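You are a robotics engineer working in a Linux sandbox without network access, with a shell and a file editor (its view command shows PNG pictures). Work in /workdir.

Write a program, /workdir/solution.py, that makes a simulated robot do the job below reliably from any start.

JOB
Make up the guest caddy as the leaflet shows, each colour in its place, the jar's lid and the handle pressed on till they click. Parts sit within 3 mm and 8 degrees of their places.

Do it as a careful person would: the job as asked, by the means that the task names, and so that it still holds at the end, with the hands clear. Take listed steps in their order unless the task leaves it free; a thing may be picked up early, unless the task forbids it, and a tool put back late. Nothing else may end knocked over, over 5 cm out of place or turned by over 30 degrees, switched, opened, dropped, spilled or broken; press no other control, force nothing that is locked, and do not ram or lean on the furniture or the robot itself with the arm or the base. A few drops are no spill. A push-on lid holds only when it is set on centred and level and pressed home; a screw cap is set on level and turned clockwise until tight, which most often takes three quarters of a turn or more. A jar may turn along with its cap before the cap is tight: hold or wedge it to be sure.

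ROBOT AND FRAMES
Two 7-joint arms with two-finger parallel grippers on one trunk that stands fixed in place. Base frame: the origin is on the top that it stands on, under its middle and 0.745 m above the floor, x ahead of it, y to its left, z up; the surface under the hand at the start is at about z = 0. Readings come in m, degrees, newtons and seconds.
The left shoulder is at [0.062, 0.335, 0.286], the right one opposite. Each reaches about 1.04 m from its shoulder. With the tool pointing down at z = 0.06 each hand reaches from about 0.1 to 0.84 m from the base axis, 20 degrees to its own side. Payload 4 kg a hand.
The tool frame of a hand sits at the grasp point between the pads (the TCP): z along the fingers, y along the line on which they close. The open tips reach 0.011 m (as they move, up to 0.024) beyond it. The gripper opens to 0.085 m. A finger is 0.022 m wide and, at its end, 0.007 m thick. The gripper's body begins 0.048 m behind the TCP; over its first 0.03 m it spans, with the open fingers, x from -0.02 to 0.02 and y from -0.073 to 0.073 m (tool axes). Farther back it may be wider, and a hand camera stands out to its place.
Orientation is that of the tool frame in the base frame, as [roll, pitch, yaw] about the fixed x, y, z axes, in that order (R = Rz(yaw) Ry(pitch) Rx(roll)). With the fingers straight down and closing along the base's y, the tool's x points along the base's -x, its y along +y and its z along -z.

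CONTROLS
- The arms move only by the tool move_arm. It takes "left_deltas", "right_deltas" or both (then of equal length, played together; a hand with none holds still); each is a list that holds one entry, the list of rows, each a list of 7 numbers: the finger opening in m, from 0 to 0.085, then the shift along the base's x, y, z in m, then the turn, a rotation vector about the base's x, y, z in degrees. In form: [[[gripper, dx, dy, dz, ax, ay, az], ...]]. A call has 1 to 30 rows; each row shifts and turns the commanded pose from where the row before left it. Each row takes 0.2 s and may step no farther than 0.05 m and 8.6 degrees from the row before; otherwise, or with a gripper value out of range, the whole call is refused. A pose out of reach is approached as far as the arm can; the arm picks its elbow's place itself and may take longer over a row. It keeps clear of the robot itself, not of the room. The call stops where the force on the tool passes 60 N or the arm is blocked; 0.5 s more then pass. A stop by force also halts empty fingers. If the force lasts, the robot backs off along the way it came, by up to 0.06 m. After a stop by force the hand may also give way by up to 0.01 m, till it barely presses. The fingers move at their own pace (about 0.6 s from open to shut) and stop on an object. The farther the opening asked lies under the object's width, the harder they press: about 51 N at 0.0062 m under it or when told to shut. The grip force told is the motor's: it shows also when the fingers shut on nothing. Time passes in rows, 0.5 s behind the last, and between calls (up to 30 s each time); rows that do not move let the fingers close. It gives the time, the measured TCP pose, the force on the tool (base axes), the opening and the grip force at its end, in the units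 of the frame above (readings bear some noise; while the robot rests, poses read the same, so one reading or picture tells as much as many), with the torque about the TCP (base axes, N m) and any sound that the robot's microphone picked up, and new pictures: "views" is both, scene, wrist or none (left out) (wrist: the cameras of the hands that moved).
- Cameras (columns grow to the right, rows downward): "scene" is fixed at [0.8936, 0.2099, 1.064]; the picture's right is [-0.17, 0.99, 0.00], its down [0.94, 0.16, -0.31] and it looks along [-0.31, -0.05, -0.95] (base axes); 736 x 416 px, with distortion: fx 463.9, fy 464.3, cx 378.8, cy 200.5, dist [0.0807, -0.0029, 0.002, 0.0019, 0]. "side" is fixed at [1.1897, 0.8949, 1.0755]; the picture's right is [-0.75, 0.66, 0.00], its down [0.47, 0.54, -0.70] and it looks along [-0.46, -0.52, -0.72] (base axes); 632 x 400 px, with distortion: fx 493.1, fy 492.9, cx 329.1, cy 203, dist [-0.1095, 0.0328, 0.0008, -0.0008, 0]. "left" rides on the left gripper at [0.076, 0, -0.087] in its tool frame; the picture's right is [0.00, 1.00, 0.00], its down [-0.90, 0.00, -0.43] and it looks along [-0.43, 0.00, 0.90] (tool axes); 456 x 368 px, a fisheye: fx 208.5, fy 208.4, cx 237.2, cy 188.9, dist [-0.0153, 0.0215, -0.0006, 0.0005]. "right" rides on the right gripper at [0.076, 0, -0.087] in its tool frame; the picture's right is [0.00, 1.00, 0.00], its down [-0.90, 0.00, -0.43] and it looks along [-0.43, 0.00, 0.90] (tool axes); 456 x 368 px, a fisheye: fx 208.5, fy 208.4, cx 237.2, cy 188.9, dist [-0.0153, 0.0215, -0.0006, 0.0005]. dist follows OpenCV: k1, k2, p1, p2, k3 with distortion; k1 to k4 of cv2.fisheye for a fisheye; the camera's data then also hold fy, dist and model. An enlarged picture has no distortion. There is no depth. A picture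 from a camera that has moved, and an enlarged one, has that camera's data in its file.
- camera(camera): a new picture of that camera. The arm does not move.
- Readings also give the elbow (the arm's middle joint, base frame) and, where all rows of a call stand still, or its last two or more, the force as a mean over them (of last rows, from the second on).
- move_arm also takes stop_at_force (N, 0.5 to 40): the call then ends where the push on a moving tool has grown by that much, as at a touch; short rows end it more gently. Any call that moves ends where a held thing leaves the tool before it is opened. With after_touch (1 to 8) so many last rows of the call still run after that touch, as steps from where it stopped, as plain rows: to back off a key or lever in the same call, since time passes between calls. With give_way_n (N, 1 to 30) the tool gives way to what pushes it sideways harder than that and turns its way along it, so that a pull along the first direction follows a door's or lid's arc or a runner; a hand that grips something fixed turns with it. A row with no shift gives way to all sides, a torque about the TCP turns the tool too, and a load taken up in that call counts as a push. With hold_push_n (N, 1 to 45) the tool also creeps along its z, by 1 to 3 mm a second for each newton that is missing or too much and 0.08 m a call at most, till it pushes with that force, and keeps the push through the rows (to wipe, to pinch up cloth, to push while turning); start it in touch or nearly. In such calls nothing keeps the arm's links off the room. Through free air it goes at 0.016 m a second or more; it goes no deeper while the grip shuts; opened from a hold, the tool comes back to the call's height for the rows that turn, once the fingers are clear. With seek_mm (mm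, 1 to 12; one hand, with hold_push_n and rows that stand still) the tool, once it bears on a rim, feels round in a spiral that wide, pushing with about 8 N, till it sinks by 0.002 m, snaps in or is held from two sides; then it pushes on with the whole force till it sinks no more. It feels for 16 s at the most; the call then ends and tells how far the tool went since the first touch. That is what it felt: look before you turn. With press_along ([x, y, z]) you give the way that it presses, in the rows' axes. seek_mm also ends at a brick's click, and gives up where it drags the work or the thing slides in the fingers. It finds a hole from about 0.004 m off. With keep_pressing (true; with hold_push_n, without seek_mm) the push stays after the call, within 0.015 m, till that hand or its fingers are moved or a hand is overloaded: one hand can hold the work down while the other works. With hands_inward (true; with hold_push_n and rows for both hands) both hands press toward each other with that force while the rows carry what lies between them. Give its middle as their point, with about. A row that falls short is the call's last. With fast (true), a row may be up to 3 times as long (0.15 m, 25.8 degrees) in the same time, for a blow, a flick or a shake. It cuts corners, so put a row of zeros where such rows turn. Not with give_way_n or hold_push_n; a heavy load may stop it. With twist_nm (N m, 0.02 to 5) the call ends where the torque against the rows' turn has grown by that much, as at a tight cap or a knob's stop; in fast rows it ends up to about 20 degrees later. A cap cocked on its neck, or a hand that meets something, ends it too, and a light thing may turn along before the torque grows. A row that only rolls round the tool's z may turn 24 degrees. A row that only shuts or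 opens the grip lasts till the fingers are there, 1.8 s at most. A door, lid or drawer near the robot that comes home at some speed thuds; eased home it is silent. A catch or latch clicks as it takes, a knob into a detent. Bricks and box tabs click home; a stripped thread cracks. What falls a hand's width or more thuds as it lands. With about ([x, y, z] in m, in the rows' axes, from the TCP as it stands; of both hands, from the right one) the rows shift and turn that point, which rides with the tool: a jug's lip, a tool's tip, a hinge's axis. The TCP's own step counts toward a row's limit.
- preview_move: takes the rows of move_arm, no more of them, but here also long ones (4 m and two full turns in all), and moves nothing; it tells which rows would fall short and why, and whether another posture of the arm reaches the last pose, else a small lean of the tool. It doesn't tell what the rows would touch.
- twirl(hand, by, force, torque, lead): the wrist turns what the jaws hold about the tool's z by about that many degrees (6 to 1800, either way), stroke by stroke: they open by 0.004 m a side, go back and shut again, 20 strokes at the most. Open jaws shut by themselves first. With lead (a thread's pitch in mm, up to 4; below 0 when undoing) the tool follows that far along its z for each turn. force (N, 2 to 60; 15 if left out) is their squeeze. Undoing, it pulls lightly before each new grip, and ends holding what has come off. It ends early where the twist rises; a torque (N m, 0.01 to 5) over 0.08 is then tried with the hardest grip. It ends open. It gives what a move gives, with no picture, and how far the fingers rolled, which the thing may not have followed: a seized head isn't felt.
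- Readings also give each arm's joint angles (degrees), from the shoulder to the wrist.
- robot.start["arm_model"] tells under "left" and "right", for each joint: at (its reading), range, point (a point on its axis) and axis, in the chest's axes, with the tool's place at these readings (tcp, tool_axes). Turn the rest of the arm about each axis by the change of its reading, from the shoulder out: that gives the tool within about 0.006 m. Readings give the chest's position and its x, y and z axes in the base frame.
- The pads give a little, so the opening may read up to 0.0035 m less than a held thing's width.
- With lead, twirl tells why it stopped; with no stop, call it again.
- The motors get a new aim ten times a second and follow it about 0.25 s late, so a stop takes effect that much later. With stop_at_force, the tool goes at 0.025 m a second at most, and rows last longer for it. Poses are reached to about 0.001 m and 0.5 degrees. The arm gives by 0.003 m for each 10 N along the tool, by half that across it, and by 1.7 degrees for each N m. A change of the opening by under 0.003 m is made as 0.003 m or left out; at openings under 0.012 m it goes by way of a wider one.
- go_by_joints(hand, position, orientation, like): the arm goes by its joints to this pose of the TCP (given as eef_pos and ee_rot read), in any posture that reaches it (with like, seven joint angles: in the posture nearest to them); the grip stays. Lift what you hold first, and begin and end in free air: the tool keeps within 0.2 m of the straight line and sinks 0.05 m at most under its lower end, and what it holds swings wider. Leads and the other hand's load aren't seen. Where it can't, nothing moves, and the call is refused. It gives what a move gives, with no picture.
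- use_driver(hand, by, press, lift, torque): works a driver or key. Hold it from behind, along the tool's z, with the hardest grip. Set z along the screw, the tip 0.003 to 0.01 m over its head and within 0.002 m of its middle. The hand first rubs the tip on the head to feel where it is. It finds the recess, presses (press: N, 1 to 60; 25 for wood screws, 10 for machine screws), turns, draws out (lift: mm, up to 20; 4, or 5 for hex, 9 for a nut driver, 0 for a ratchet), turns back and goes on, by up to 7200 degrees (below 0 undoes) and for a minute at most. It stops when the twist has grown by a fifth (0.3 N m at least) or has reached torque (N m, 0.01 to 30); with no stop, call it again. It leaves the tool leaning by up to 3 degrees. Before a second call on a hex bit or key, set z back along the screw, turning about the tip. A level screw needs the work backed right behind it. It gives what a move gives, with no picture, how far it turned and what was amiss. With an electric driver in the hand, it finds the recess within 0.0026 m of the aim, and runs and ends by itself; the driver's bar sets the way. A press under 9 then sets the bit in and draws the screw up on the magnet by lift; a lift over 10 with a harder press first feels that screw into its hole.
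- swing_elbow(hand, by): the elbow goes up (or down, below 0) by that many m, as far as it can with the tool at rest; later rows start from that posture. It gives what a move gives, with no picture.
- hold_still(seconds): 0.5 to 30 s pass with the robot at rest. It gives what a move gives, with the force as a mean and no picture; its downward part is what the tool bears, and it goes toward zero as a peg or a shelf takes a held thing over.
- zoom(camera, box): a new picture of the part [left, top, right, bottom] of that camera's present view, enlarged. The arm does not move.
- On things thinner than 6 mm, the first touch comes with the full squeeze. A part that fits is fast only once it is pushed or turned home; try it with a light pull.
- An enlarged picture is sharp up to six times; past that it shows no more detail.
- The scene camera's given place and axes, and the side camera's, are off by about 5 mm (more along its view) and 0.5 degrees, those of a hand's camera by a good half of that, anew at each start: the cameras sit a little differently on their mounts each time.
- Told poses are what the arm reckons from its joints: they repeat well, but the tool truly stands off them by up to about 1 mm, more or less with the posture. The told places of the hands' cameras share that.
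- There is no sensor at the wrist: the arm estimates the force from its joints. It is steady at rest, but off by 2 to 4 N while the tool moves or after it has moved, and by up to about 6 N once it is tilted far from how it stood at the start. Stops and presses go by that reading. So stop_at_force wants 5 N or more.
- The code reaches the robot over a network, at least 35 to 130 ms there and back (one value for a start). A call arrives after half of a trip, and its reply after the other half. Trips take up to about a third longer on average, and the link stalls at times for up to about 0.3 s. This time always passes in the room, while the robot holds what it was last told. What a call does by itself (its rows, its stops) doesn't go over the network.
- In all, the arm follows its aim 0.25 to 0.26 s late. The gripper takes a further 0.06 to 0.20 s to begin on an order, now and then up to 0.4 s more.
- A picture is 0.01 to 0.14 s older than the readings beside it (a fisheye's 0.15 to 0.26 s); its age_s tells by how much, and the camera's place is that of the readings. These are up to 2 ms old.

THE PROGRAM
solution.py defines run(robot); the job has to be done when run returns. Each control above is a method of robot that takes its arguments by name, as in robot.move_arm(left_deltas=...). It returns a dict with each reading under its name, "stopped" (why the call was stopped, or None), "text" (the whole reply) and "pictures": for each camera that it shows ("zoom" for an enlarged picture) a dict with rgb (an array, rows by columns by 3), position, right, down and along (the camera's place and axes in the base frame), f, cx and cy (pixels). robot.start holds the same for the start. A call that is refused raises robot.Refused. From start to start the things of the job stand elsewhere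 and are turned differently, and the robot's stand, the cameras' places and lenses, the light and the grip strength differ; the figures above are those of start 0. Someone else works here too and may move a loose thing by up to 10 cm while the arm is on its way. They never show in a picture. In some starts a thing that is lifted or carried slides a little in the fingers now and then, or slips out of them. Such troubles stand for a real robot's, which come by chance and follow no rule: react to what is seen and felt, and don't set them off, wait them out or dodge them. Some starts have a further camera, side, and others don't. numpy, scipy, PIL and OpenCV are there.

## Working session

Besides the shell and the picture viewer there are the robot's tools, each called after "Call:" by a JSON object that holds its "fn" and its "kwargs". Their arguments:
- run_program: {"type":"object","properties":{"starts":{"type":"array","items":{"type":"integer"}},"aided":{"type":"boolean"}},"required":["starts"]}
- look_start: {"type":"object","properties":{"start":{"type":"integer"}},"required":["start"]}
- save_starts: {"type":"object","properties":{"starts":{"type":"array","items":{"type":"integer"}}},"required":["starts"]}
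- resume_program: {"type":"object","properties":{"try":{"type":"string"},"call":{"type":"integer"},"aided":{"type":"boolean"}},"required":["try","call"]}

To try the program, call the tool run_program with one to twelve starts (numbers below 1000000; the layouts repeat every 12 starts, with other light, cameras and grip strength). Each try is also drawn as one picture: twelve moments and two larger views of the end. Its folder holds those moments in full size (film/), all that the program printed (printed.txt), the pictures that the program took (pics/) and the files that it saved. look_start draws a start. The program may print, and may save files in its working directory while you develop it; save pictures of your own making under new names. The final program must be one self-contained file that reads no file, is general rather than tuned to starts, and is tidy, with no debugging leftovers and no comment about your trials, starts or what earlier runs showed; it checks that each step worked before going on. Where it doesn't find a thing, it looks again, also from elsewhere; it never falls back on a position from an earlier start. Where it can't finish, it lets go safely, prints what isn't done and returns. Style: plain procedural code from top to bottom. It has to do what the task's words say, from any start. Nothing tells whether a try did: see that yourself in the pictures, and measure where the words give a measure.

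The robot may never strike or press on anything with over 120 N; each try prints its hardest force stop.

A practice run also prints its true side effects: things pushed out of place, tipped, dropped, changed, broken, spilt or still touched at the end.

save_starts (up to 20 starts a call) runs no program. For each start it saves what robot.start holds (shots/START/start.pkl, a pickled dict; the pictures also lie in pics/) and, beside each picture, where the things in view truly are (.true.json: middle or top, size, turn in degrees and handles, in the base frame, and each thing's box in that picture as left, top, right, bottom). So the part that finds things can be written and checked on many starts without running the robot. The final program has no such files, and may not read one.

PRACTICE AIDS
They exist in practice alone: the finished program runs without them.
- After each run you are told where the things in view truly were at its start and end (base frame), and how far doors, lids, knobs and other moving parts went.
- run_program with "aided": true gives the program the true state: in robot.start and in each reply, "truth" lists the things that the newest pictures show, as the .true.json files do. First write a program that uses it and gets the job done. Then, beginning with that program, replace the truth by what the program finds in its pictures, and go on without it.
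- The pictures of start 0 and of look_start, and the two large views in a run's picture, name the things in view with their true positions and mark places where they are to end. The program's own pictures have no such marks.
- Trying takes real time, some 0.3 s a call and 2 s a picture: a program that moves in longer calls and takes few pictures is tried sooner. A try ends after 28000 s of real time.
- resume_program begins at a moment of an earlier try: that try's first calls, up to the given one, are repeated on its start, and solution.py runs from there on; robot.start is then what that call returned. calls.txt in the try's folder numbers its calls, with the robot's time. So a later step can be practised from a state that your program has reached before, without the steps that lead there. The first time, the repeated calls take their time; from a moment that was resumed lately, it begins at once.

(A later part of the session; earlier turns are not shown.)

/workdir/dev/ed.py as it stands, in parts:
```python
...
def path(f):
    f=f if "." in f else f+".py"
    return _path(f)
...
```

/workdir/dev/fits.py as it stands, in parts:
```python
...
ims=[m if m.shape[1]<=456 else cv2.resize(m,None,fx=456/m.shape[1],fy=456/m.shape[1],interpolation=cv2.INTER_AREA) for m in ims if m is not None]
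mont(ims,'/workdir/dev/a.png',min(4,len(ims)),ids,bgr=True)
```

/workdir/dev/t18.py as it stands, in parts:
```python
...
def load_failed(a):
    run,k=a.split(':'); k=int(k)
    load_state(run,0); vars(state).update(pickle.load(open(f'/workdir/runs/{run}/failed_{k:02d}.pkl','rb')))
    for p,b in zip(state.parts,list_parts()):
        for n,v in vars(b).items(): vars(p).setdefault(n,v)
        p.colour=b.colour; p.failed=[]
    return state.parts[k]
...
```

Call:
{"fn": "run_program", "kwargs": {"starts": [61,62,63,64,65,66,67,68,69,70,71,72]}}

```text
start 61: the program ran to its end; ended at 1299 s after 842 calls; force stops 0; side effects: none; picture: runs/047_start61/film.png
truly, at the start (base frame, m): long divider middle [0.668, 0.21, 0.029], turned 90.0 degrees; short divider middle [0.605, -0.045, 0.029], turned 90.0 degrees; short divider middle [0.605, 0.465, 0.029], turned 90.0 degrees; bottle block middle [0.528, 0.003, 0.034], turned 28.0 degrees; bottle block middle [0.437, 0.415, 0.034], turned 90.0 degrees; toothbrush block middle [0.521, -0.177, 0.034], turned 138.0 degrees; soap dish middle [0.625, -0.183, 0.034], turned -145.0 degrees; lavender soap middle [0.668, -0.016, 0.023], turned 37.0 degrees; travel shampoo bottle middle [0.652, -0.09, 0.054], turned 173.0 degrees; travel conditioner bottle middle [0.438, 0.595, 0.054], turned 166.0 degrees; travel body wash bottle middle [0.45, -0.119, 0.054], turned 58.0 degrees; travel lotion bottle middle [0.567, -0.076, 0.054], turned -40.0 degrees; travel toothbrush middle [0.428, 0.554, 0.076], turned 90.0 degrees; travel toothbrush middle [0.478, 0.602, 0.076], turned 90.0 degrees; bath cap carton middle [0.437, 0.502, 0.047], turned 90.0 degrees; nail kit carton middle [0.522, 0.406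, 0.047], turned 90.0 degrees
truly, at the end (base frame, m): long divider middle [0.545, 0.21, 0.035], turned 90.0 degrees; short divider middle [0.545, 0.177, 0.035], turned 180.0 degrees; short divider middle [0.546, 0.243, 0.035], turned 180.0 degrees; bottle block middle [0.512, 0.132, 0.04], turned 91.0 degrees; bottle block middle [0.512, 0.289, 0.04], turned 91.0 degrees; toothbrush block middle [0.51, 0.21, 0.04], turned 90.0 degrees; soap dish middle [0.579, 0.132, 0.04], turned -90.0 degrees; lavender soap middle [0.579, 0.132, 0.067], turned -90.0 degrees; travel shampoo bottle middle [0.512, 0.111, 0.06], turned 176.0 degrees; travel conditioner bottle middle [0.512, 0.152, 0.06], turned -178.0 degrees; travel body wash bottle middle [0.512, 0.268, 0.06], turned 57.0 degrees; travel lotion bottle middle [0.511, 0.309, 0.06], turned -40.0 degrees; travel toothbrush middle [0.513, 0.195, 0.082], turned 89.0 degrees; travel toothbrush middle [0.512, 0.225, 0.082], turned 88.0 degrees; bath cap carton middle [0.579, 0.268, 0.053], turned 90.0 degrees; nail kit carton middle [0.579, 0.309, 0.053], turned 89.0 degrees

start 62: the program ran to its end; ended at 1322 s after 869 calls; force stops 0; side effects: none; picture: runs/047_start62/film.png
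truly, at the start (base frame, m): long divider middle [0.55, -0.041, 0.029], turned 45.0 degrees; short divider middle [0.325, -0.177, 0.029], turned 45.0 degrees; short divider middle [0.686, 0.184, 0.029], turned 45.0 degrees; bottle block middle [0.242, -0.023, 0.034], turned 45.0 degrees; bottle block middle [0.572, 0.325, 0.034], turned 59.0 degrees; toothbrush block middle [0.171, -0.093, 0.034], turned 45.0 degrees; soap dish middle [0.295, -0.09, 0.034], turned 45.0 degrees; lavender soap middle [0.356, -0.235, 0.023], turned 93.0 degrees; travel shampoo bottle middle [0.316, -0.298, 0.054], turned 28.0 degrees; travel conditioner bottle middle [0.771, 0.259, 0.054], turned -121.0 degrees; travel body wash bottle middle [0.188, -0.163, 0.054], turned 76.0 degrees; travel lotion bottle middle [0.267, -0.177, 0.054], turned -179.0 degrees; travel toothbrush middle [0.624, 0.372, 0.076], turned 45.0 degrees; travel toothbrush middle [0.693, 0.371, 0.076], turned 45.0 degrees; bath cap carton middle [0.784, 0.175, 0.047], turned -132.0 degrees; nail kit carton middle [0.585, 0.201, 0.047], turned 45.0 degrees
truly, at the end (base frame, m): long divider middle [0.464, 0.046, 0.035], turned 45.0 degrees; short divider middle [0.44, 0.022, 0.035], turned -45.0 degrees; short divider middle [0.487, 0.069, 0.035], turned 135.0 degrees; bottle block middle [0.384, 0.013, 0.04], turned 45.0 degrees; bottle block middle [0.495, 0.124, 0.04], turned 46.0 degrees; toothbrush block middle [0.439, 0.07, 0.04], turned 44.0 degrees; soap dish middle [0.432, -0.034, 0.04], turned 45.0 degrees; lavender soap middle [0.432, -0.033, 0.067], turned 45.0 degrees; travel shampoo bottle middle [0.37, -0.002, 0.06], turned 27.0 degrees; travel conditioner bottle middle [0.399, 0.027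, 0.06], turned -117.0 degrees; travel body wash bottle middle [0.481, 0.109, 0.06], turned 77.0 degrees; travel lotion bottle middle [0.509, 0.138, 0.06], turned 178.0 degrees; travel toothbrush middle [0.431, 0.058, 0.082], turned 45.0 degrees; travel toothbrush middle [0.452, 0.078, 0.082], turned 44.0 degrees; bath cap carton middle [0.527, 0.063, 0.053], turned -135.0 degrees; nail kit carton middle [0.558, 0.092, 0.053], turned 45.0 degrees

start 63: the program ran to its end; ended at 1329 s after 832 calls; force stops 0; side effects: none; picture: runs/047_start63/film.png
truly, at the start (base frame, m): long divider middle [0.668, 0.21, 0.029], turned 90.0 degrees; short divider middle [0.605, -0.045, 0.029], turned 90.0 degrees; short divider middle [0.605, 0.465, 0.029], turned 90.0 degrees; bottle block middle [0.437, 0.005, 0.034], turned 90.0 degrees; bottle block middle [0.437, 0.415, 0.034], turned 90.0 degrees; toothbrush block middle [0.437, -0.095, 0.034], turned 90.0 degrees; soap dish middle [0.539, -0.016, 0.034], turned 1.0 degrees; lavender soap middle [0.667, -0.11, 0.023], turned 110.0 degrees; travel shampoo bottle middle [0.547, -0.142, 0.054], turned -136.0 degrees; travel conditioner bottle middle [0.595, 0.607, 0.054], turned -160.0 degrees; travel body wash bottle middle [0.461, -0.181, 0.054], turned 178.0 degrees; travel lotion bottle middle [0.617, -0.183, 0.054], turned 138.0 degrees; travel toothbrush middle [0.428, 0.554, 0.076], turned 90.0 degrees; travel toothbrush middle [0.478, 0.602, 0.076], turned 90.0 degrees; bath cap carton middle [0.437, 0.502, 0.047], turned 90.0 degrees; nail kit carton middle [0.658, 0.401, 0.047], turned -69.0 degrees
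truly, at the end (base frame, m): long divider middle [0.545, 0.21, 0.035], turned 90.0 degrees; short divider middle [0.545, 0.176, 0.035], turned 180.0 degrees; short divider middle [0.545, 0.242, 0.035], turned 0.0 degrees; bottle block middle [0.512, 0.132, 0.04], turned 91.0 degrees; bottle block middle [0.512, 0.288, 0.04], turned 90.0 degrees; toothbrush block middle [0.51, 0.21, 0.04], turned 90.0 degrees; soap dish middle [0.579, 0.131, 0.04], turned 90.0 degrees; lavender soap middle [0.579, 0.131, 0.067], turned 90.0 degrees; travel shampoo bottle middle [0.513, 0.111, 0.06], turned -137.0 degrees; travel conditioner bottle middle [0.512, 0.153, 0.06], turned -161.0 degrees; travel body wash bottle middle [0.512, 0.268, 0.06], turned 177.0 degrees; travel lotion bottle middle [0.513, 0.309, 0.06], turned 139.0 degrees; travel toothbrush middle [0.514, 0.195, 0.082], turned 89.0 degrees; travel toothbrush middle [0.513, 0.225, 0.082], turned 89.0 degrees; bath cap carton middle [0.578, 0.267, 0.053], turned 90.0 degrees; nail kit carton middle [0.579, 0.31, 0.053], turned -90.0 degrees

start 64: the program ran to its end; ended at 1412 s after 896 calls; force stops 0; side effects: none; picture: runs/047_start64/film.png
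truly, at the start (base frame, m): long divider middle [0.668, 0.21, 0.029], turned 90.0 degrees; short divider middle [0.605, -0.045, 0.029], turned 90.0 degrees; short divider middle [0.605, 0.465, 0.029], turned 90.0 degrees; bottle block middle [0.437, 0.005, 0.034], turned 90.0 degrees; bottle block middle [0.437, 0.415, 0.034], turned 90.0 degrees; toothbrush block middle [0.537, -0.102, 0.034], turned -94.0 degrees; soap dish middle [0.522, -0.005, 0.034], turned 90.0 degrees; lavender soap middle [0.676, -0.089, 0.023], turned -129.0 degrees; travel shampoo bottle middle [0.673, -0.013, 0.054], turned 43.0 degrees; travel conditioner bottle middle [0.548, 0.567, 0.054], turned -172.0 degrees; travel body wash bottle middle [0.595, -0.17, 0.054], turned 135.0 degrees; travel lotion bottle middle [0.472, -0.165, 0.054], turned 118.0 degrees; travel toothbrush middle [0.428, 0.554, 0.076], turned 90.0 degrees; travel toothbrush middle [0.478, 0.602, 0.076], turned 90.0 degrees; bath cap carton middle [0.437, 0.502, 0.047], turned 90.0 degrees; nail kit carton middle [0.65, 0.439, 0.047], turned 6.0 degrees
truly, at the end (base frame, m): long divider middle [0.545, 0.21, 0.035], turned 90.0 degrees; short divider middle [0.545, 0.177, 0.035], turned 180.0 degrees; short divider middle [0.545, 0.243, 0.035], turned 0.0 degrees; bottle block middle [0.512, 0.131, 0.04], turned 90.0 degrees; bottle block middle [0.512, 0.288, 0.04], turned 90.0 degrees; toothbrush block middle [0.511, 0.21, 0.04], turned -91.0 degrees; soap dish middle [0.579, 0.131, 0.04], turned 90.0 degrees; lavender soap middle [0.579, 0.131, 0.067], turned 90.0 degrees; travel shampoo bottle middle [0.512, 0.11, 0.06], turned 49.0 degrees; travel conditioner bottle middle [0.511, 0.151, 0.06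], turned -171.0 degrees; travel body wash bottle middle [0.512, 0.267, 0.06], turned 138.0 degrees; travel lotion bottle middle [0.511, 0.308, 0.06], turned 117.0 degrees; travel toothbrush middle [0.514, 0.195, 0.082], turned 89.0 degrees; travel toothbrush middle [0.514, 0.225, 0.082], turned 89.0 degrees; bath cap carton middle [0.579, 0.269, 0.053], turned 90.0 degrees; nail kit carton middle [0.579, 0.309, 0.053], turned 90.0 degrees

start 65: the program ran to its end; ended at 1475 s after 919 calls; force stops 0; side effects: none; picture: runs/047_start65/film.png
truly, at the start (base frame, m): long divider middle [0.585, -0.076, 0.029], turned 45.0 degrees; short divider middle [0.361, -0.212, 0.029], turned 45.0 degrees; short divider middle [0.721, 0.148, 0.029], turned 45.0 degrees; bottle block middle [0.277, -0.058, 0.034], turned 45.0 degrees; bottle block middle [0.567, 0.232, 0.034], turned 45.0 degrees; toothbrush block middle [0.206, -0.129, 0.034], turned 45.0 degrees; soap dish middle [0.33, -0.125, 0.034], turned 45.0 degrees; lavender soap middle [0.4, -0.29, 0.023], turned -113.0 degrees; travel shampoo bottle middle [0.272, -0.254, 0.054], turned -49.0 degrees; travel conditioner bottle middle [0.702, 0.289, 0.054], turned 145.0 degrees; travel body wash bottle middle [0.195, -0.201, 0.054], turned -110.0 degrees; travel lotion bottle middle [0.329, -0.322, 0.054], turned 169.0 degrees; travel toothbrush middle [0.659, 0.337, 0.076], turned 45.0 degrees; travel toothbrush middle [0.728, 0.335, 0.076], turned 45.0 degrees; bath cap carton middle [0.629, 0.293, 0.047], turned 45.0 degrees; nail kit carton middle [0.621, 0.165, 0.047], turned 45.0 degrees
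truly, at the end (base frame, m): long divider middle [0.499, 0.011, 0.035], turned 45.0 degrees; short divider middle [0.475, -0.012, 0.035], turned -45.0 degrees; short divider middle [0.522, 0.035, 0.035], turned -45.0 degrees; bottle block middle [0.419, -0.021, 0.04], turned 44.0 degrees; bottle block middle [0.531, 0.09, 0.04], turned 46.0 degrees; toothbrush block middle [0.474, 0.035, 0.04], turned 45.0 degrees; soap dish middle [0.468, -0.07, 0.04], turned 45.0 degrees; lavender soap middle [0.468, -0.069, 0.067], turned -135.0 degrees; travel shampoo bottle middle [0.404, -0.035, 0.06], turned -54.0 degrees; travel conditioner bottle middle [0.434, -0.006, 0.06], turned 146.0 degrees; travel body wash bottle middle [0.517, 0.075, 0.06], turned -112.0 degrees; travel lotion bottle middle [0.545, 0.104, 0.06], turned 162.0 degrees; travel toothbrush middle [0.466, 0.022, 0.082], turned 48.0 degrees; travel toothbrush middle [0.487, 0.044, 0.082], turned 45.0 degrees; bath cap carton middle [0.563, 0.028, 0.053], turned 45.0 degrees; nail kit carton middle [0.593, 0.058, 0.053], turned 46.0 degrees

start 66: the program ran to its end; ended at 1455 s after 891 calls; force stops 0; side effects: none; picture: runs/047_start66/film.png
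truly, at the start (base frame, m): long divider middle [0.55, -0.041, 0.029], turned 45.0 degrees; short divider middle [0.325, -0.177, 0.029], turned 45.0 degrees; short divider middle [0.686, 0.184, 0.029], turned 45.0 degrees; bottle block middle [0.242, -0.023, 0.034], turned 45.0 degrees; bottle block middle [0.532, 0.267, 0.034], turned 45.0 degrees; toothbrush block middle [0.171, -0.093, 0.034], turned 45.0 degrees; soap dish middle [0.295, -0.09, 0.034], turned 45.0 degrees; lavender soap middle [0.378, -0.209, 0.023], turned 45.0 degrees; travel shampoo bottle middle [0.161, -0.168, 0.054], turned 1.0 degrees; travel conditioner bottle middle [0.73, 0.327, 0.054], turned -147.0 degrees; travel body wash bottle middle [0.318, -0.236, 0.054], turned 119.0 degrees; travel lotion bottle middle [0.231, -0.127, 0.054], turned 11.0 degrees; travel toothbrush middle [0.624, 0.372, 0.076], turned 45.0 degrees; travel toothbrush middle [0.693, 0.371, 0.076], turned 45.0 degrees; bath cap carton middle [0.593, 0.329, 0.047], turned 45.0 degrees; nail kit carton middle [0.694, 0.12, 0.047], turned -46.0 degrees
truly, at the end (base frame, m): long divider middle [0.463, 0.045, 0.035], turned 45.0 degrees; short divider middle [0.44, 0.022, 0.035], turned -45.0 degrees; short divider middle [0.487, 0.069, 0.035], turned -45.0 degrees; bottle block middle [0.384, 0.013, 0.04], turned 46.0 degrees; bottle block middle [0.496, 0.124, 0.04], turned 46.0 degrees; toothbrush block middle [0.439, 0.071, 0.04], turned -135.0 degrees; soap dish middle [0.432, -0.033, 0.04], turned 45.0 degrees; lavender soap middle [0.433, -0.033, 0.067], turned 45.0 degrees; travel shampoo bottle middle [0.37, -0.002, 0.06], turned -4.0 degrees; travel conditioner bottle middle [0.399, 0.028,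 0.06], turned 170.0 degrees; travel body wash bottle middle [0.482, 0.109, 0.06], turned 118.0 degrees; travel lotion bottle middle [0.51, 0.139, 0.06], turned 9.0 degrees; travel toothbrush middle [0.432, 0.057, 0.082], turned 46.0 degrees; travel toothbrush middle [0.452, 0.079, 0.082], turned 44.0 degrees; bath cap carton middle [0.529, 0.064, 0.053], turned 45.0 degrees; nail kit carton middle [0.557, 0.093, 0.053], turned 45.0 degrees

start 67: the program ran to its end; ended at 1451 s after 928 calls; force stops 0; side effects: none; picture: runs/047_start67/film.png
truly, at the start (base frame, m): long divider middle [0.668, 0.21, 0.029], turned 90.0 degrees; short divider middle [0.605, -0.045, 0.029], turned 90.0 degrees; short divider middle [0.605, 0.465, 0.029], turned 90.0 degrees; bottle block middle [0.437, 0.005, 0.034], turned 90.0 degrees; bottle block middle [0.437, 0.415, 0.034], turned 90.0 degrees; toothbrush block middle [0.602, -0.171, 0.034], turned -110.0 degrees; soap dish middle [0.522, -0.005, 0.034], turned 90.0 degrees; lavender soap middle [0.66, -0.083, 0.023], turned 73.0 degrees; travel shampoo bottle middle [0.52, -0.185, 0.054], turned 163.0 degrees; travel conditioner bottle middle [0.555, 0.579, 0.054], turned 122.0 degrees; travel body wash bottle middle [0.479, -0.119, 0.054], turned 125.0 degrees; travel lotion bottle middle [0.525, -0.095, 0.054], turned 90.0 degrees; travel toothbrush middle [0.428, 0.554, 0.076], turned 90.0 degrees; travel toothbrush middle [0.478, 0.602, 0.076], turned 90.0 degrees; bath cap carton middle [0.516, 0.402, 0.047], turned 130.0 degrees; nail kit carton middle [0.671, 0.527, 0.047], turned -114.0 degrees
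truly, at the end (base frame, m): long divider middle [0.545, 0.21, 0.035], turned 90.0 degrees; short divider middle [0.545, 0.176, 0.035], turned 180.0 degrees; short divider middle [0.545, 0.242, 0.035], turned 0.0 degrees; bottle block middle [0.512, 0.132, 0.04], turned 91.0 degrees; bottle block middle [0.512, 0.287, 0.04], turned -89.0 degrees; toothbrush block middle [0.51, 0.209, 0.04], turned 89.0 degrees; soap dish middle [0.579, 0.131, 0.04], turned 90.0 degrees; lavender soap middle [0.578, 0.13, 0.067], turned 90.0 degrees; travel shampoo bottle middle [0.512, 0.112, 0.06], turned 168.0 degrees; travel conditioner bottle middle [0.511, 0.152, 0.06], turned 123.0 degrees; travel body wash bottle middle [0.512, 0.266, 0.06], turned 126.0 degrees; travel lotion bottle middle [0.511, 0.308, 0.06], turned 87.0 degrees; travel toothbrush middle [0.513, 0.194, 0.082], turned 88.0 degrees; travel toothbrush middle [0.513, 0.224, 0.082], turned 89.0 degrees; bath cap carton middle [0.577, 0.267, 0.053], turned 90.0 degrees; nail kit carton middle [0.578, 0.309, 0.053], turned -90.0 degrees

start 68: the program ran to its end; ended at 1496 s after 972 calls; force stops 0; side effects: none; picture: runs/047_start68/film.png
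truly, at the start (base frame, m): long divider middle [0.668, 0.21, 0.029], turned 90.0 degrees; short divider middle [0.605, -0.045, 0.029], turned 90.0 degrees; short divider middle [0.605, 0.465, 0.029], turned 90.0 degrees; bottle block middle [0.437, 0.005, 0.034], turned 90.0 degrees; bottle block middle [0.437, 0.415, 0.034], turned 90.0 degrees; toothbrush block middle [0.457, -0.091, 0.034], turned -88.0 degrees; soap dish middle [0.522, -0.005, 0.034], turned 90.0 degrees; lavender soap middle [0.528, -0.18, 0.023], turned 149.0 degrees; travel shampoo bottle middle [0.687, -0.146, 0.054], turned -48.0 degrees; travel conditioner bottle middle [0.566, 0.595, 0.054], turned -85.0 degrees; travel body wash bottle middle [0.408, -0.153, 0.054], turned 125.0 degrees; travel lotion bottle middle [0.652, -0.095, 0.054], turned 178.0 degrees; travel toothbrush middle [0.428, 0.554, 0.076], turned 90.0 degrees; travel toothbrush middle [0.478, 0.602, 0.076], turned 90.0 degrees; bath cap carton middle [0.437, 0.502, 0.047], turned 90.0 degrees; nail kit carton middle [0.56, 0.429, 0.047], turned -179.0 degrees
truly, at the end (base frame, m): long divider middle [0.546, 0.21, 0.035], turned 90.0 degrees; short divider middle [0.546, 0.177, 0.035], turned 180.0 degrees; short divider middle [0.546, 0.243, 0.035], turned 180.0 degrees; bottle block middle [0.512, 0.132, 0.04], turned 90.0 degrees; bottle block middle [0.512, 0.288, 0.04], turned 90.0 degrees; toothbrush block middle [0.511, 0.21, 0.04], turned -90.0 degrees; soap dish middle [0.58, 0.132, 0.04], turned 90.0 degrees; lavender soap middle [0.58, 0.132, 0.067], turned 90.0 degrees; travel shampoo bottle middle [0.512, 0.111, 0.06], turned -49.0 degrees; travel conditioner bottle middle [0.512, 0.153, 0.06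], turned -87.0 degrees; travel body wash bottle middle [0.513, 0.267, 0.06], turned 127.0 degrees; travel lotion bottle middle [0.513, 0.309, 0.06], turned 177.0 degrees; travel toothbrush middle [0.514, 0.195, 0.082], turned 90.0 degrees; travel toothbrush middle [0.515, 0.225, 0.082], turned 89.0 degrees; bath cap carton middle [0.578, 0.266, 0.053], turned 90.0 degrees; nail kit carton middle [0.579, 0.309, 0.053], turned -90.0 degrees

start 69: the program ran to its end; ended at 1476 s after 924 calls; force stops 0; side effects: none; picture: runs/047_start69/film.png
truly, at the start (base frame, m): long divider middle [0.668, 0.21, 0.029], turned 90.0 degrees; short divider middle [0.605, -0.045, 0.029], turned 90.0 degrees; short divider middle [0.605, 0.465, 0.029], turned 90.0 degrees; bottle block middle [0.437, 0.005, 0.034], turned 90.0 degrees; bottle block middle [0.437, 0.415, 0.034], turned 90.0 degrees; toothbrush block middle [0.46, -0.09, 0.034], turned -1.0 degrees; soap dish middle [0.522, -0.005, 0.034], turned 90.0 degrees; lavender soap middle [0.67, -0.085, 0.023], turned -88.0 degrees; travel shampoo bottle middle [0.513, -0.171, 0.054], turned 9.0 degrees; travel conditioner bottle middle [0.619, 0.601, 0.054], turned -84.0 degrees; travel body wash bottle middle [0.362, -0.166, 0.014], turned -88.0 degrees; travel lotion bottle middle [0.613, -0.147, 0.054], turned -30.0 degrees; travel toothbrush middle [0.428, 0.554, 0.076], turned 90.0 degrees; travel toothbrush middle [0.478, 0.602, 0.076], turned 90.0 degrees; bath cap carton middle [0.65, 0.538, 0.047], turned 171.0 degrees; nail kit carton middle [0.665, 0.388, 0.047], turned 92.0 degrees
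truly, at the end (base frame, m): long divider middle [0.546, 0.21, 0.035], turned 90.0 degrees; short divider middle [0.546, 0.177, 0.035], turned -180.0 degrees; short divider middle [0.546, 0.243, 0.035], turned 180.0 degrees; bottle block middle [0.512, 0.132, 0.04], turned 90.0 degrees; bottle block middle [0.512, 0.288, 0.04], turned 90.0 degrees; toothbrush block middle [0.511, 0.21, 0.04], turned -91.0 degrees; soap dish middle [0.58, 0.131, 0.04], turned 90.0 degrees; lavender soap middle [0.58, 0.131, 0.067], turned 90.0 degrees; travel shampoo bottle middle [0.512, 0.112, 0.06], turned 12.0 degrees; travel conditioner bottle middle [0.512, 0.153, 0.06], turned -84.0 degrees; travel body wash bottle middle [0.513, 0.267, 0.06], turned 93.0 degrees; travel lotion bottle middle [0.513, 0.309, 0.06], turned -26.0 degrees; travel toothbrush middle [0.514, 0.195, 0.082], turned 90.0 degrees; travel toothbrush middle [0.515, 0.225, 0.082], turned 89.0 degrees; bath cap carton middle [0.579, 0.267, 0.053], turned 90.0 degrees; nail kit carton middle [0.579, 0.309, 0.053], turned 90.0 degrees

start 70: the program ran to its end; ended at 1223 s after 793 calls; force stops 0; side effects: none; picture: runs/047_start70/film.png
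truly, at the start (base frame, m): long divider middle [0.668, 0.21, 0.029], turned 90.0 degrees; short divider middle [0.605, -0.045, 0.029], turned 90.0 degrees; short divider middle [0.605, 0.465, 0.029], turned 90.0 degrees; bottle block middle [0.437, 0.005, 0.034], turned 90.0 degrees; bottle block middle [0.437, 0.415, 0.034], turned 90.0 degrees; toothbrush block middle [0.437, -0.095, 0.034], turned 90.0 degrees; soap dish middle [0.522, -0.005, 0.034], turned 90.0 degrees; lavender soap middle [0.687, -0.092, 0.023], turned 106.0 degrees; travel shampoo bottle middle [0.553, -0.162, 0.054], turned -78.0 degrees; travel conditioner bottle middle [0.681, 0.546, 0.054], turned -112.0 degrees; travel body wash bottle middle [0.437, -0.172, 0.054], turned 90.0 degrees; travel lotion bottle middle [0.525, -0.095, 0.054], turned 90.0 degrees; travel toothbrush middle [0.428, 0.554, 0.076], turned 90.0 degrees; travel toothbrush middle [0.478, 0.602, 0.076], turned 90.0 degrees; bath cap carton middle [0.437, 0.502, 0.047], turned 90.0 degrees; nail kit carton middle [0.522, 0.406, 0.047], turned 90.0 degrees
truly, at the end (base frame, m): long divider middle [0.546, 0.21, 0.035], turned 90.0 degrees; short divider middle [0.546, 0.177, 0.035], turned 180.0 degrees; short divider middle [0.545, 0.243, 0.035], turned 0.0 degrees; bottle block middle [0.513, 0.131, 0.04], turned 91.0 degrees; bottle block middle [0.512, 0.288, 0.04], turned 91.0 degrees; toothbrush block middle [0.511, 0.21, 0.04], turned 91.0 degrees; soap dish middle [0.58, 0.131, 0.04], turned 90.0 degrees; lavender soap middle [0.58, 0.131, 0.067], turned 91.0 degrees; travel shampoo bottle middle [0.513, 0.111, 0.06], turned -76.0 degrees; travel conditioner bottle middle [0.513, 0.151, 0.06],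 turned -116.0 degrees; travel body wash bottle middle [0.513, 0.267, 0.06], turned 90.0 degrees; travel lotion bottle middle [0.512, 0.308, 0.06], turned 87.0 degrees; travel toothbrush middle [0.515, 0.195, 0.082], turned 91.0 degrees; travel toothbrush middle [0.513, 0.225, 0.082], turned 91.0 degrees; bath cap carton middle [0.579, 0.268, 0.053], turned 90.0 degrees; nail kit carton middle [0.579, 0.31, 0.053], turned 91.0 degrees

start 71: the program ran to its end; ended at 1278 s after 805 calls; force stops 0; side effects: none; picture: runs/047_start71/film.png
truly, at the start (base frame, m): long divider middle [0.668, 0.21, 0.029], turned 90.0 degrees; short divider middle [0.605, -0.045, 0.029], turned 90.0 degrees; short divider middle [0.605, 0.465, 0.029], turned 90.0 degrees; bottle block middle [0.437, 0.005, 0.034], turned 90.0 degrees; bottle block middle [0.437, 0.415, 0.034], turned 90.0 degrees; toothbrush block middle [0.468, -0.095, 0.034], turned -133.0 degrees; soap dish middle [0.545, -0.011, 0.034], turned -4.0 degrees; lavender soap middle [0.657, -0.084, 0.023], turned 140.0 degrees; travel shampoo bottle middle [0.604, -0.174, 0.054], turned -52.0 degrees; travel conditioner bottle middle [0.557, 0.554, 0.054], turned -123.0 degrees; travel body wash bottle middle [0.416, -0.168, 0.054], turned 64.0 degrees; travel lotion bottle middle [0.511, -0.177, 0.054], turned -43.0 degrees; travel toothbrush middle [0.428, 0.554, 0.076], turned 90.0 degrees; travel toothbrush middle [0.478, 0.602, 0.076], turned 90.0 degrees; bath cap carton middle [0.437, 0.502, 0.047], turned 90.0 degrees; nail kit carton middle [0.522, 0.406, 0.047], turned 90.0 degrees
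truly, at the end (base frame, m): long divider middle [0.546, 0.21, 0.035], turned 90.0 degrees; short divider middle [0.545, 0.177, 0.035], turned 0.0 degrees; short divider middle [0.546, 0.243, 0.035], turned -180.0 degrees; bottle block middle [0.512, 0.132, 0.04], turned 90.0 degrees; bottle block middle [0.512, 0.288, 0.04], turned 89.0 degrees; toothbrush block middle [0.51, 0.211, 0.04], turned -90.0 degrees; soap dish middle [0.579, 0.131, 0.04], turned 90.0 degrees; lavender soap middle [0.579, 0.131, 0.067], turned 90.0 degrees; travel shampoo bottle middle [0.512, 0.111, 0.06], turned -55.0 degrees; travel conditioner bottle middle [0.512, 0.152, 0.06], turned -121.0 degrees; travel body wash bottle middle [0.511, 0.268, 0.06], turned 64.0 degrees; travel lotion bottle middle [0.512, 0.309, 0.06], turned -42.0 degrees; travel toothbrush middle [0.513, 0.195, 0.082], turned 91.0 degrees; travel toothbrush middle [0.513, 0.226, 0.082], turned 90.0 degrees; bath cap carton middle [0.579, 0.268, 0.053], turned 90.0 degrees; nail kit carton middle [0.579, 0.31, 0.053], turned 90.0 degrees

start 72: the program ran to its end; ended at 2988 s after 1838 calls; force stops 0; side effects: none; picture: runs/047_start72/film.png
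truly, at the start (base frame, m): long divider middle [0.668, 0.21, 0.029], turned 90.0 degrees; short divider middle [0.605, -0.045, 0.029], turned 90.0 degrees; short divider middle [0.605, 0.465, 0.029], turned 90.0 degrees; bottle block middle [0.437, 0.005, 0.034], turned 90.0 degrees; bottle block middle [0.437, 0.415, 0.034], turned 90.0 degrees; toothbrush block middle [0.437, -0.095, 0.034], turned 90.0 degrees; soap dish middle [0.667, -0.11, 0.034], turned 174.0 degrees; lavender soap middle [0.665, -0.03, 0.023], turned 90.0 degrees; travel shampoo bottle middle [0.562, -0.194, 0.054], turned 146.0 degrees; travel conditioner bottle middle [0.688, 0.553, 0.054], turned 137.0 degrees; travel body wash bottle middle [0.644, -0.179, 0.054], turned -74.0 degrees; travel lotion bottle middle [0.492, -0.188, 0.054], turned -65.0 degrees; travel toothbrush middle [0.428, 0.554, 0.076], turned 90.0 degrees; travel toothbrush middle [0.478, 0.602, 0.076], turned 90.0 degrees; bath cap carton middle [0.437, 0.502, 0.047], turned 90.0 degrees; nail kit carton middle [0.522, 0.406, 0.047], turned 90.0 degrees
truly, at the end (base frame, m): long divider middle [0.493, 0.214, 0.035], turned 88.0 degrees; short divider middle [0.492, 0.181, 0.035], turned 178.0 degrees; short divider middle [0.494, 0.247, 0.035], turned 178.0 degrees; bottle block middle [0.457, 0.138, 0.04], turned 88.0 degrees; bottle block middle [0.463, 0.292, 0.04], turned 89.0 degrees; toothbrush block middle [0.461, 0.216, 0.04], turned 88.0 degrees; soap dish middle [0.524, 0.135, 0.04], turned -91.0 degrees; lavender soap middle [0.512, 0.138, 0.071], turned 80.0 degrees; travel shampoo bottle middle [0.456, 0.118, 0.06], turned 137.0 degrees; travel conditioner bottle middle [0.456, 0.158,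 0.06], turned 144.0 degrees; travel body wash bottle middle [0.462, 0.272, 0.06], turned -60.0 degrees; travel lotion bottle middle [0.463, 0.313, 0.06], turned -80.0 degrees; travel toothbrush middle [0.464, 0.2, 0.082], turned 77.0 degrees; travel toothbrush middle [0.464, 0.23, 0.082], turned 77.0 degrees; bath cap carton middle [0.531, 0.271, 0.053], turned 88.0 degrees; nail kit carton middle [0.532, 0.312, 0.053], turned 88.0 degrees
Stopped: the handle does not go into its place
Not done: handle
```

View /workdir/runs/047_start72/film.png

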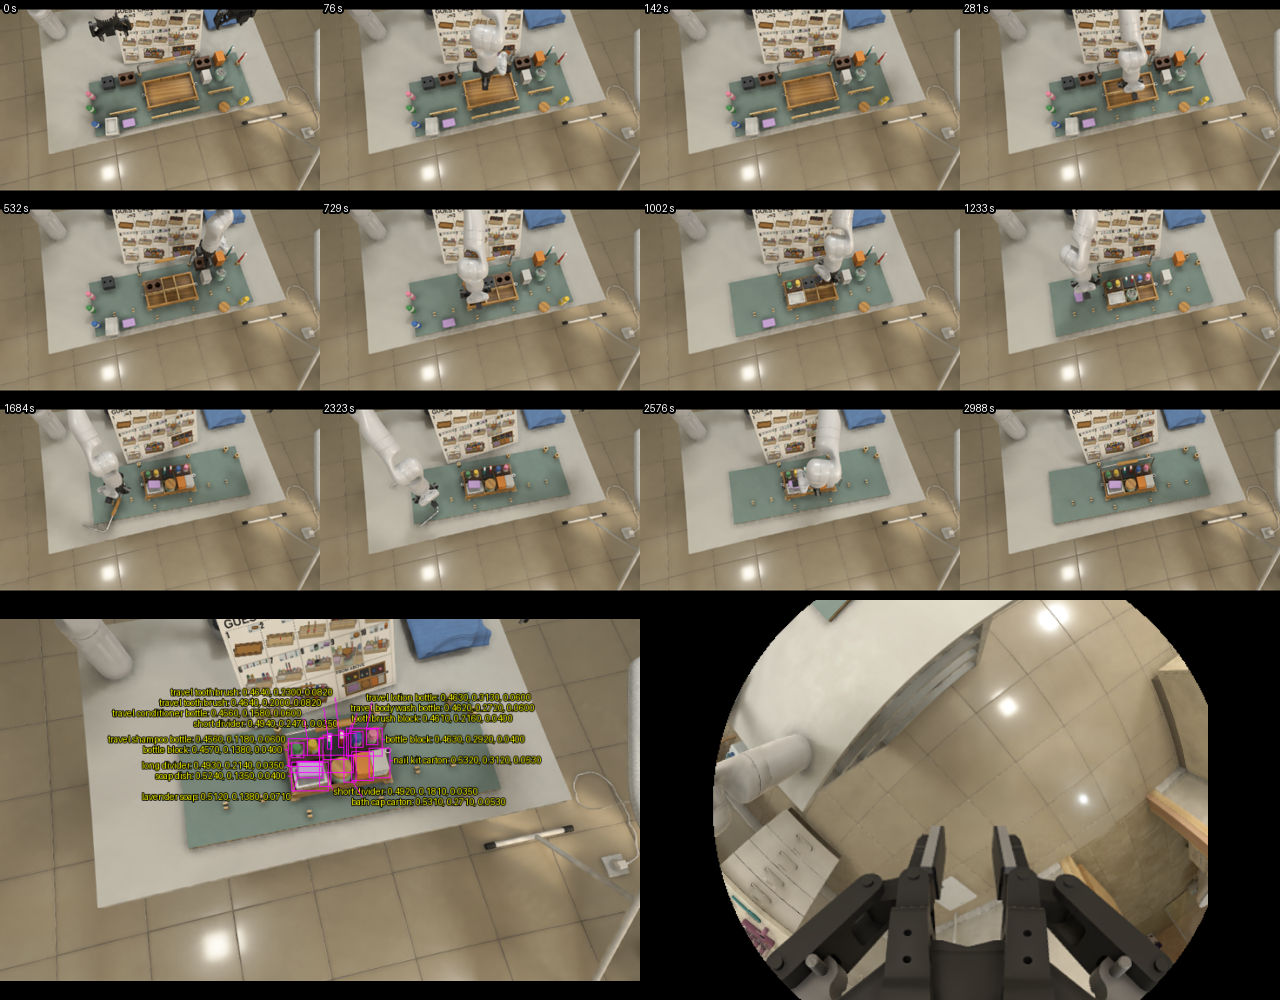

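```bash
cd /workdir; cp solution.py dev/final_047.py; ls runs/047_start72; ls runs/047_start72/pics | wc -l; ls runs/047_start72/film; sed -n 1,5p runs/047_start72/calls.txt; ls runs/047_start72/pics | tail -5; cat src/45_look.py
```

```text
calls.txt
film
film.png
pics
printed.txt
solution.py
992
00_0s.png
01_76s.png
02_142s.png
03_281s.png
04_532s.png
05_729s.png
06_1002s.png
07_1233s.png
08_1684s.png
09_2323s.png
10_2576s.png
11_2988s.png
1 1.2 s move_arm
2 5.2 s go_by_joints
3 6.5 s move_arm
4 11.2 s go_by_joints
5 11.3 s camera
985_zoom.png
986_left.json
986_left.png
987_zoom.json
987_zoom.png


# ---------------------------------------------------------------- keeping track of the parts

def look_closely(part, *doubts):
    """Measures a part with the working hand's camera. Returns whether it is about where it was thought."""
    mark, pose = examine(part, part.pose, state.working, *doubts)
    part.pose, part.sure = (pose, True) if mark > SEEN else (part.pose, False)
    return part.sure


def look_at_offered(part):
    """Measures a part that the other hand holds out, between whose pads it may have swung. Returns whether it is seen."""
    shape, pivot = SHAPES[part.kind], tool_pose(part.hand)
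    pivot[:3, 3] = carry(part.pose, (0, 0, sum(bounds(shape))[2] - 0.01))
    view = look_at(state.working, box_round(shape, part.pose, 0.018))
    mark, pose = best_of(judge(part, pivot @ turned(1, swing) @ inverse(pivot) @ part.pose, [view], doubt)
                         for swing in (0, -5, 5, -10, 10) for doubt in ((6, 6, 4, 3, 3, 15), (12, 12, 6, 3, 3, 4)))
    part.pose = pose if mark > SEEN else part.pose
    return mark > SEEN


def view_from_above(point, radius, turn, ahead):
    """Takes the working hand over a point and gives its camera's view of what lies round it."""
    hand = state.working
    state.opening[hand] = OPEN
    travel(hand, viewing_pose(hand, point, 0.12 + 0.7 * radius, turn, ahead))
    pause(hand)
    return look_at(hand, np.r_[point[:2], 0.04] + CORNERS * (radius, radius, 0.02))


def look_after(part, *doubts):
    """Measures a part that the hand has just left. It looks across a divider, whose height and slope don't show edge on."""
    hand, point = state.working, middle_of(part)
    if "divider" not in part.kind or tilt_of(part.pose) > 30:
        return look_closely(part, *doubts)
    turns = (yaw_of(part.pose) - bearing(hand, point) + 90) % 180 - np.array([450, 270, 90])
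    turn = min(turns[(turns > -325) & (turns < -35)], key=lambda turn: abs(turn - wrist_turn(hand, tool_pose(hand))))
    travel(hand, viewing_pose(hand, point, 0.11, turn, 0))
    pause(hand)
    shape, cover = SHAPES[part.kind], models_near(part.pose, part)
    view = look_at(hand, box_round(shape, part.pose, 0.016))
    sunk = raised(part.pose, ground_under(point) - lowest(shape, part.pose))
    fits = [fit(shape, pose, [view], doubt, pose @ frame(z=0.017), cover) for pose in (part.pose, sunk, raised(sunk, 0.016))
            for doubt in ((1.5, 1.5, 2, 1, 1, 1), (3, 4, 12, 7, 1.5, 2))]
    pose, support = max(fits, key=lambda found: found[1] - 10 * np.linalg.norm((found[0] - part.pose)[:3, 3]))
    part.pose, part.sure = (pose, True) if support > 0.7 else (part.pose, False)
    return part.sure


def nearer_hand(point):
    return min(HANDS, key=lambda hand: np.linalg.norm(point - SHOULDER[hand]) - 0.15 * (hand == state.working))


def look_round(part, point):
    """Searches for the part near a point: from above, and unless it plainly stands there, from three sides.

    Returns a mark and the likeliest pose.
    """
    use(nearer_hand(point))
    hand, middle = state.working, carry(inverse(state.tray), point)[:2]
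    turn = np.clip(wrist_turn(hand, tool_pose(hand)), -320, -40)
    view = view_from_above(point, 0.13, turn, 0.045)
    guesses = [pose for pose in (part.stand, goal_of(part)) if pose is not None]
    best = best_of(examine(part, pose, hand, (4, 4, 4, 3, 3, 20 if part.kind == "brush" else 4))
                   for pose in guesses if np.linalg.norm(pose[:2, 3] - point[:2]) < 0.05)
    if best[0] < SURE:
        best = best_of([best, search(part, [view], middle - 0.13, middle + 0.13)])
    if best[0] > SURE and tilt_of(best[1]) < 10:
        return best
    shape, findings = SHAPES[part.kind], []
    centre = frame(*bounds(shape)[0])
    point = point if best[0] < SEEN or np.linalg.norm((best[1] @ centre)[:2, 3] - point[:2]) < 0.04 else ((best[1] @ centre)[:3, 3] + point) / 2
    turns = sorted((-60, -180, -300), reverse=turn > -180)
    views = [view_from_above(point, 0.06 + bounds(shape)[1].max(), turn, -0.015) for turn in turns]
    dump('round', part, views, point, best)
    for rough in mould(part, views, point) + ([best[1]] if best[0] > 0.4 else []):
        mark, pose = judge(part, rough, views, (7, 7, 9, 12, 12, 12))
        flips = [pose @ centre @ turned(axis, 180) @ inverse(centre) for axis in range(3) if mark > 0.45]
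        findings += [judge(part, flip, views, (3, 3, 3, 4, 4, 4)) for flip in [pose] + flips]
    return best_of((mark + rightness(part, pose, views), pose) for mark, pose in findings)


def find_again(part):
    """Looks for a part that is not where it was: nearby first, then all over, from one camera after another."""
    mark, pose = (0.0, None) if part.pose is None else look_round(part, middle_of(part))
    if mark < 0.7:
        use(None)
        far_mark, far_pose = search(part, far_views(*TABLE), *TABLE)
        if far_mark > SURE and tilt_of(far_pose) < 10:
            mark, pose = far_mark, far_pose
        elif far_mark > 0.45:
            mark, pose = best_of([(mark, pose), look_round(part, carry(far_pose, bounds(SHAPES[part.kind])[0]))])
    for x, y in ((x, y) for y in (0.36, 0.18, 0, -0.18, -0.36) for x in (-0.09, 0.08)):
        if mark < SEEN:
            mark, pose = look_round(part, carry(state.tray, (x, y, 0)))
    part.pose, part.sure = pose if mark > SEEN else None, True
    if mark > SEEN and "divider" in part.kind and tilt_of(pose) < 30:
        use(nearer_hand(middle_of(part)))
        look_after(part)
    note('find_again', part.name, mark, part.pose is not None and step_between(np.eye(4), inverse(state.tray) @ part.pose) / (MM, MM, MM, 1, 1, 1))


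def notice_moves(without):
    """Follows up the loose parts that someone has moved. Returns whether there were any."""
    hand, moved = state.working, False
    cameras = [far_views(*TABLE), [look(hand)]]
    for part in state.parts:
        if part is without or part.done or part.pose is None or part.stand is not None:
            continue
        corners = box_round(SHAPES[part.kind], part.pose, -0.004)
        seeing = [views for views in cameras if np.any([in_sight(view, corners) for view in views], 0).mean() > 0.7]
        if not seeing or any(judge(part, part.pose, views, (4, 4, 2, 0, 0, 3))[0] > 0.7 for views in seeing):
            continue
        middle = carry(inverse(state.tray), middle_of(part))[:2]
        mark, pose = best_of(search(part, views, middle - 0.12, middle + 0.12, [np.eye(4)]) for views in cameras)
        note('  doubted', part.name, mark, pose is not None and step_between(part.pose, pose) / (MM, MM, MM, 1, 1, 1))
        if mark > 0.72 and np.abs(box_round(SHAPES[part.kind], pose, 0).mean(0) - corners.mean(0)).max() > 0.005:
            part.pose, moved = pose, True
    return moved


def measure_in_hand(part):
    """Measures how the part sits between the pads, where it may have slid, rolled or swung. Returns by how many degrees."""
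    hand, shape = part.hand, SHAPES[part.kind]
    tool = tool_pose(hand)
    pivot, cover, before = tool @ frame(z=tip_of(part.width) - 0.009), models_near(tool, part), tool @ part.in_hand
    view, roll, rolls = look_at(hand, box_round(shape, before, 0.012)), 1.8, (0,)
    if part.kind == "handle":
        pivot[:3, 3], roll, rolls = carry(before, (0, 0, BAR * MM)), 7, (0, -15, 15)
    pose, support = fit(shape, before, [view], (3, 2, 3, roll, 3, 1.5), pivot, cover)
    for turn in rolls:
        if support < (0.8 if turn else 0.88):
            slid = fit(shape, pivot @ turned(0, turn) @ inverse(pivot) @ before, [view], (3, 2, 20, roll, 6, 1.5), pivot, cover)
            pose, support = slid if slid[1] > support + 0.08 else (pose, support)
    if support < 0.7:
        view = look_at(hand, pivot[:3, 3] + CORNERS * bounds(shape)[1].max() * 1.3)
        for turn in (0, -22, 22, -45, 45, -68, 68, -90, 90):
            swung, mark = fit(shape, pivot @ turned(1, turn) @ inverse(pivot) @ before, [view], (8, 2, 20, roll, 14, 2), pivot, cover)
            mark *= min(1, showing(shape, swung, view, cover) / showing(shape, before, view, cover)) ** 0.3
            pose, support = (swung, mark) if mark > max(support + 0.08, 0.74) else (pose, support)
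    if support > SEEN:
        part.in_hand = inverse(tool) @ pose
    return np.linalg.norm(turn_between(before, tool @ part.in_hand))


def shift_mat(move):
    """Takes it that the mat has been dragged, and with it the tray and all that stands on either."""
    state.tray, state.drag = move @ state.tray, move @ state.drag
    for part in state.parts:
        part.pose = part.pose if part.pose is None or part.hand else move @ part.pose
        part.stand = part.stand if part.stand is None else move @ part.stand


def measure_hosts(part):
    """Measures the tray, and the part that takes this one, with the working hand's camera."""
    hand, host, shape = state.working, part.host, SHAPES["tray"]
    load = [(SHAPES[part.kind], tool_pose(hand) @ part.in_hand)] if part.hand else []
    view = look_at(hand, box_round(shape, state.tray, 0.004))
    pose, support = fit(shape, state.tray, [view], (3.5, 3.5, 1.5, 0.3, 0.3, 0.7), cover=standing_models()[1:] + load)
    if support < SURE:
        jolted = fit(shape, pose, [view], (5, 5, 5, 2, 2, 1.5), cover=standing_models()[1:] + load)
        pose, support = jolted if jolted[1] > support + 0.08 else (pose, support)
    if support > SEEN:
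        state.tray = pose
    else:
        pose, support, _ = see_tray(hand, load)
        note('mat?', support, step_between(state.tray, pose) / (MM, MM, MM, 1, 1, 1))
        if support > 0.45:
            shift_mat(frame(*pose[:2, 3], MAT_Z, yaw_of(pose)) @ inverse(state.tray))
    if host:
        shape, cover = SHAPES[host.kind], standing_models(host) + load
        view = look_at(hand, box_round(shape, host.pose, 0.004))
        fits = [fit(shape, guess, [view], (3.5, 3.5, 1.5, 0.3, 0.3, 1.5), cover=cover) for guess in (host.pose, goal_of(host))]
        pose, support = max(fits, key=lambda found: found[1])
        host.pose = pose if support > SEEN else host.pose


def centring(part):
    """A small shift of the aim, by which a part that goes into a loose block nudges that toward its cell's middle."""
    if not part.host or part.kind == "lid":
        return np.eye(4)
    return frame(*np.clip((goal_of(part.host) - part.host.pose)[:2, 3], -0.8 * MM, 0.8 * MM))


def in_place(part, proud, aside=2.6):
    """Whether the part was seen at its place, standing at most so many mm too high and to the side."""
    if part.pose is None or part.hand or not part.sure:
        return False
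    middle = frame(*bounds(SHAPES[part.kind])[0])
    misses = [step_between(goal_of(part) @ turn @ middle, part.pose @ middle) for turn in symmetries(part.kind)]
    return any(np.abs(miss[:2]).max() < aside * MM and -3 * MM < miss[2] < proud * MM
               and np.linalg.norm(miss[3:]) < (9 if part.kind in ROUND else 6) for miss in misses)


def off_centre(part):
    """How many mm a part that has play in what takes it lies from its aim, measured from straight above."""
    hand, point = state.working, middle_of(part)
    travel(hand, viewing_pose(hand, point, 0.15, np.clip(wrist_turn(hand, tool_pose(hand)), -320, -40), 0.065))
    pause(hand)
    look_closely(part, (4, 4, 1, 1, 1, 3))
    measure_hosts(part)
    return np.linalg.norm((part.pose - centring(part) @ goal_of(part))[:2, 3]) / MM
```

```bash
cd /workdir/runs/047_start72 && cat pics/600_*.json | head -c 700; echo; python3 - <<'EOF'
import glob,re
calls=[l.split() for l in open('calls.txt')]
pics=sorted(glob.glob('pics/*.png'))
print(len(pics), pics[:8])
pc=[c for c in calls if c[-1] in('zoom','camera')]
print(len(pc))
for k,(c,p) in enumerate(zip(pc,pics[len(pics)-len(pc):])):
    if 1330<float(c[1])<1760: print(c[0],c[1],p[5:-4],end=' | ')
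EOF
```

```text
496 ['pics/000_left.png', 'pics/000_right.png', 'pics/000_scene.png', 'pics/000_side.png', 'pics/007_scene.png', 'pics/008_zoom.png', 'pics/016_zoom.png', 'pics/021_zoom.png']
492
821 1342.9 1747_zoom | 822 1343.0 1750_zoom | 823 1343.1 1751_zoom | 824 1343.3 1752_zoom | 825 1343.7 1753_left | 842 1369.7 1754_zoom | 843 1369.9 1764_zoom | 853 1388.4 1767_zoom | 856 1392.1 1773_zoom | 857 1392.2 1776_zoom | 858 1392.3 1777_zoom | 859 1392.5 1778_zoom | 860 1392.6 1779_left | 877 1417.5 1780_zoom | 878 1417.7 1791_zoom | 888 1436.1 1792_zoom | 892 1443.2 1793_zoom | 893 1443.3 1797_zoom | 894 1443.7 1798_zoom | 895 1444.0 1799_zoom | 896 1444.2 1800_left | 897 1444.4 1801_zoom | 901 1451.2 180_zoom | 902 1451.3 1814_zoom | 903 1451.4 1815_zoom | 904 1451.5 181_zoom | 905 1451.7 1820_zoom | 917 1471.4 1821_zoom | 918 1471.5 1822_zoom | 921 1475.3 1823_left | 922 1475.4 1824_zoom | 923 1475.6 182_zoom | 924 1475.7 1836_zoom | 925 1475.9 1837_zoom | 938 1498.8 1838_zoom | 941 1502.9 183_left | 950 1519.2 1842_zoom | 959 1535.8 1843_zoom | 969 1553.3 1844_zoom | 978 1569.7 1845_left | 987 1585.9 1846_zoom | 1000 1612.0 184_zoom | 1003 1615.4 1858_zoom | 1004 1617.2 1859_zoom | 1005 1617.7 1860_zoom | 1006 1619.6 1864_zoom | 1011 1628.4 1865_zoom | 1015 1635.2 1866_zoom | 1019 1642.3 1867_left | 1025 1678.1 1868_zoom | 1026 1678.2 1880_zoom | 1027 1678.4 1881_zoom | 1028 1678.5 1884_zoom | 1029 1678.7 1885_zoom | 1039 1693.1 1886_zoom | 1051 1722.3 1887_left | 1052 1726.2 1888_zoom | 1053 1726.6 1900_zoom | 1054 1727.2 1901_zoom | 1057 1731.9 1902_zoom | 1061 1739.3 1903_zoom | 1065 1746.4 1906_zoom | cat: 'pics/600_*.json': No such file or directory
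```

```bash
cd /workdir && cat > dev/seq.py <<'EOF'
"""seq.py RUN T0 T1 [cols] [every]: montage of a run's pictures between two robot times -> dev/a.png"""
import glob,sys,os,cv2,numpy as np
run,t0,t1=sys.argv[1],float(sys.argv[2]),float(sys.argv[3]); cols=int(sys.argv[4]) if len(sys.argv)>4 else 6
d=f'/workdir/runs/{run}'
calls=[l.split() for l in open(d+'/calls.txt')]
pics=sorted(glob.glob(d+'/pics/*.png'),key=lambda p:int(os.path.basename(p).split('_')[0]))
pc=[c for c in calls if c[-1] in('zoom','camera')]
ims=[]; S=1500//cols
for c,p in zip(pc,pics[len(pics)-len(pc):]):
    if t0<=float(c[1])<=t1:
        im=cv2.imread(p); f=S/max(im.shape[:2]); im=cv2.resize(im,None,fx=f,fy=f,interpolation=cv2.INTER_AREA)
        o=np.zeros((S,S,3),np.uint8); o[:im.shape[0],:im.shape[1]]=im[:S,:S]
        cv2.putText(o,f'c{c[0]} {c[1]}s {os.path.basename(p)[:-4]}',(2,S-5),0,.42,(0,255,255),1); ims.append(o)
if len(sys.argv)>5: ims=ims[::int(sys.argv[5])]
while len(ims)%cols: ims.append(ims[0]*0)
cv2.imwrite('/workdir/dev/a.png',np.vstack([np.hstack(ims[i:i+cols]) for i in range(0,len(ims),cols)])); print(len(ims))
EOF
python3 dev/seq.py 047_start72 1440 1700 6
```

```text
42
```

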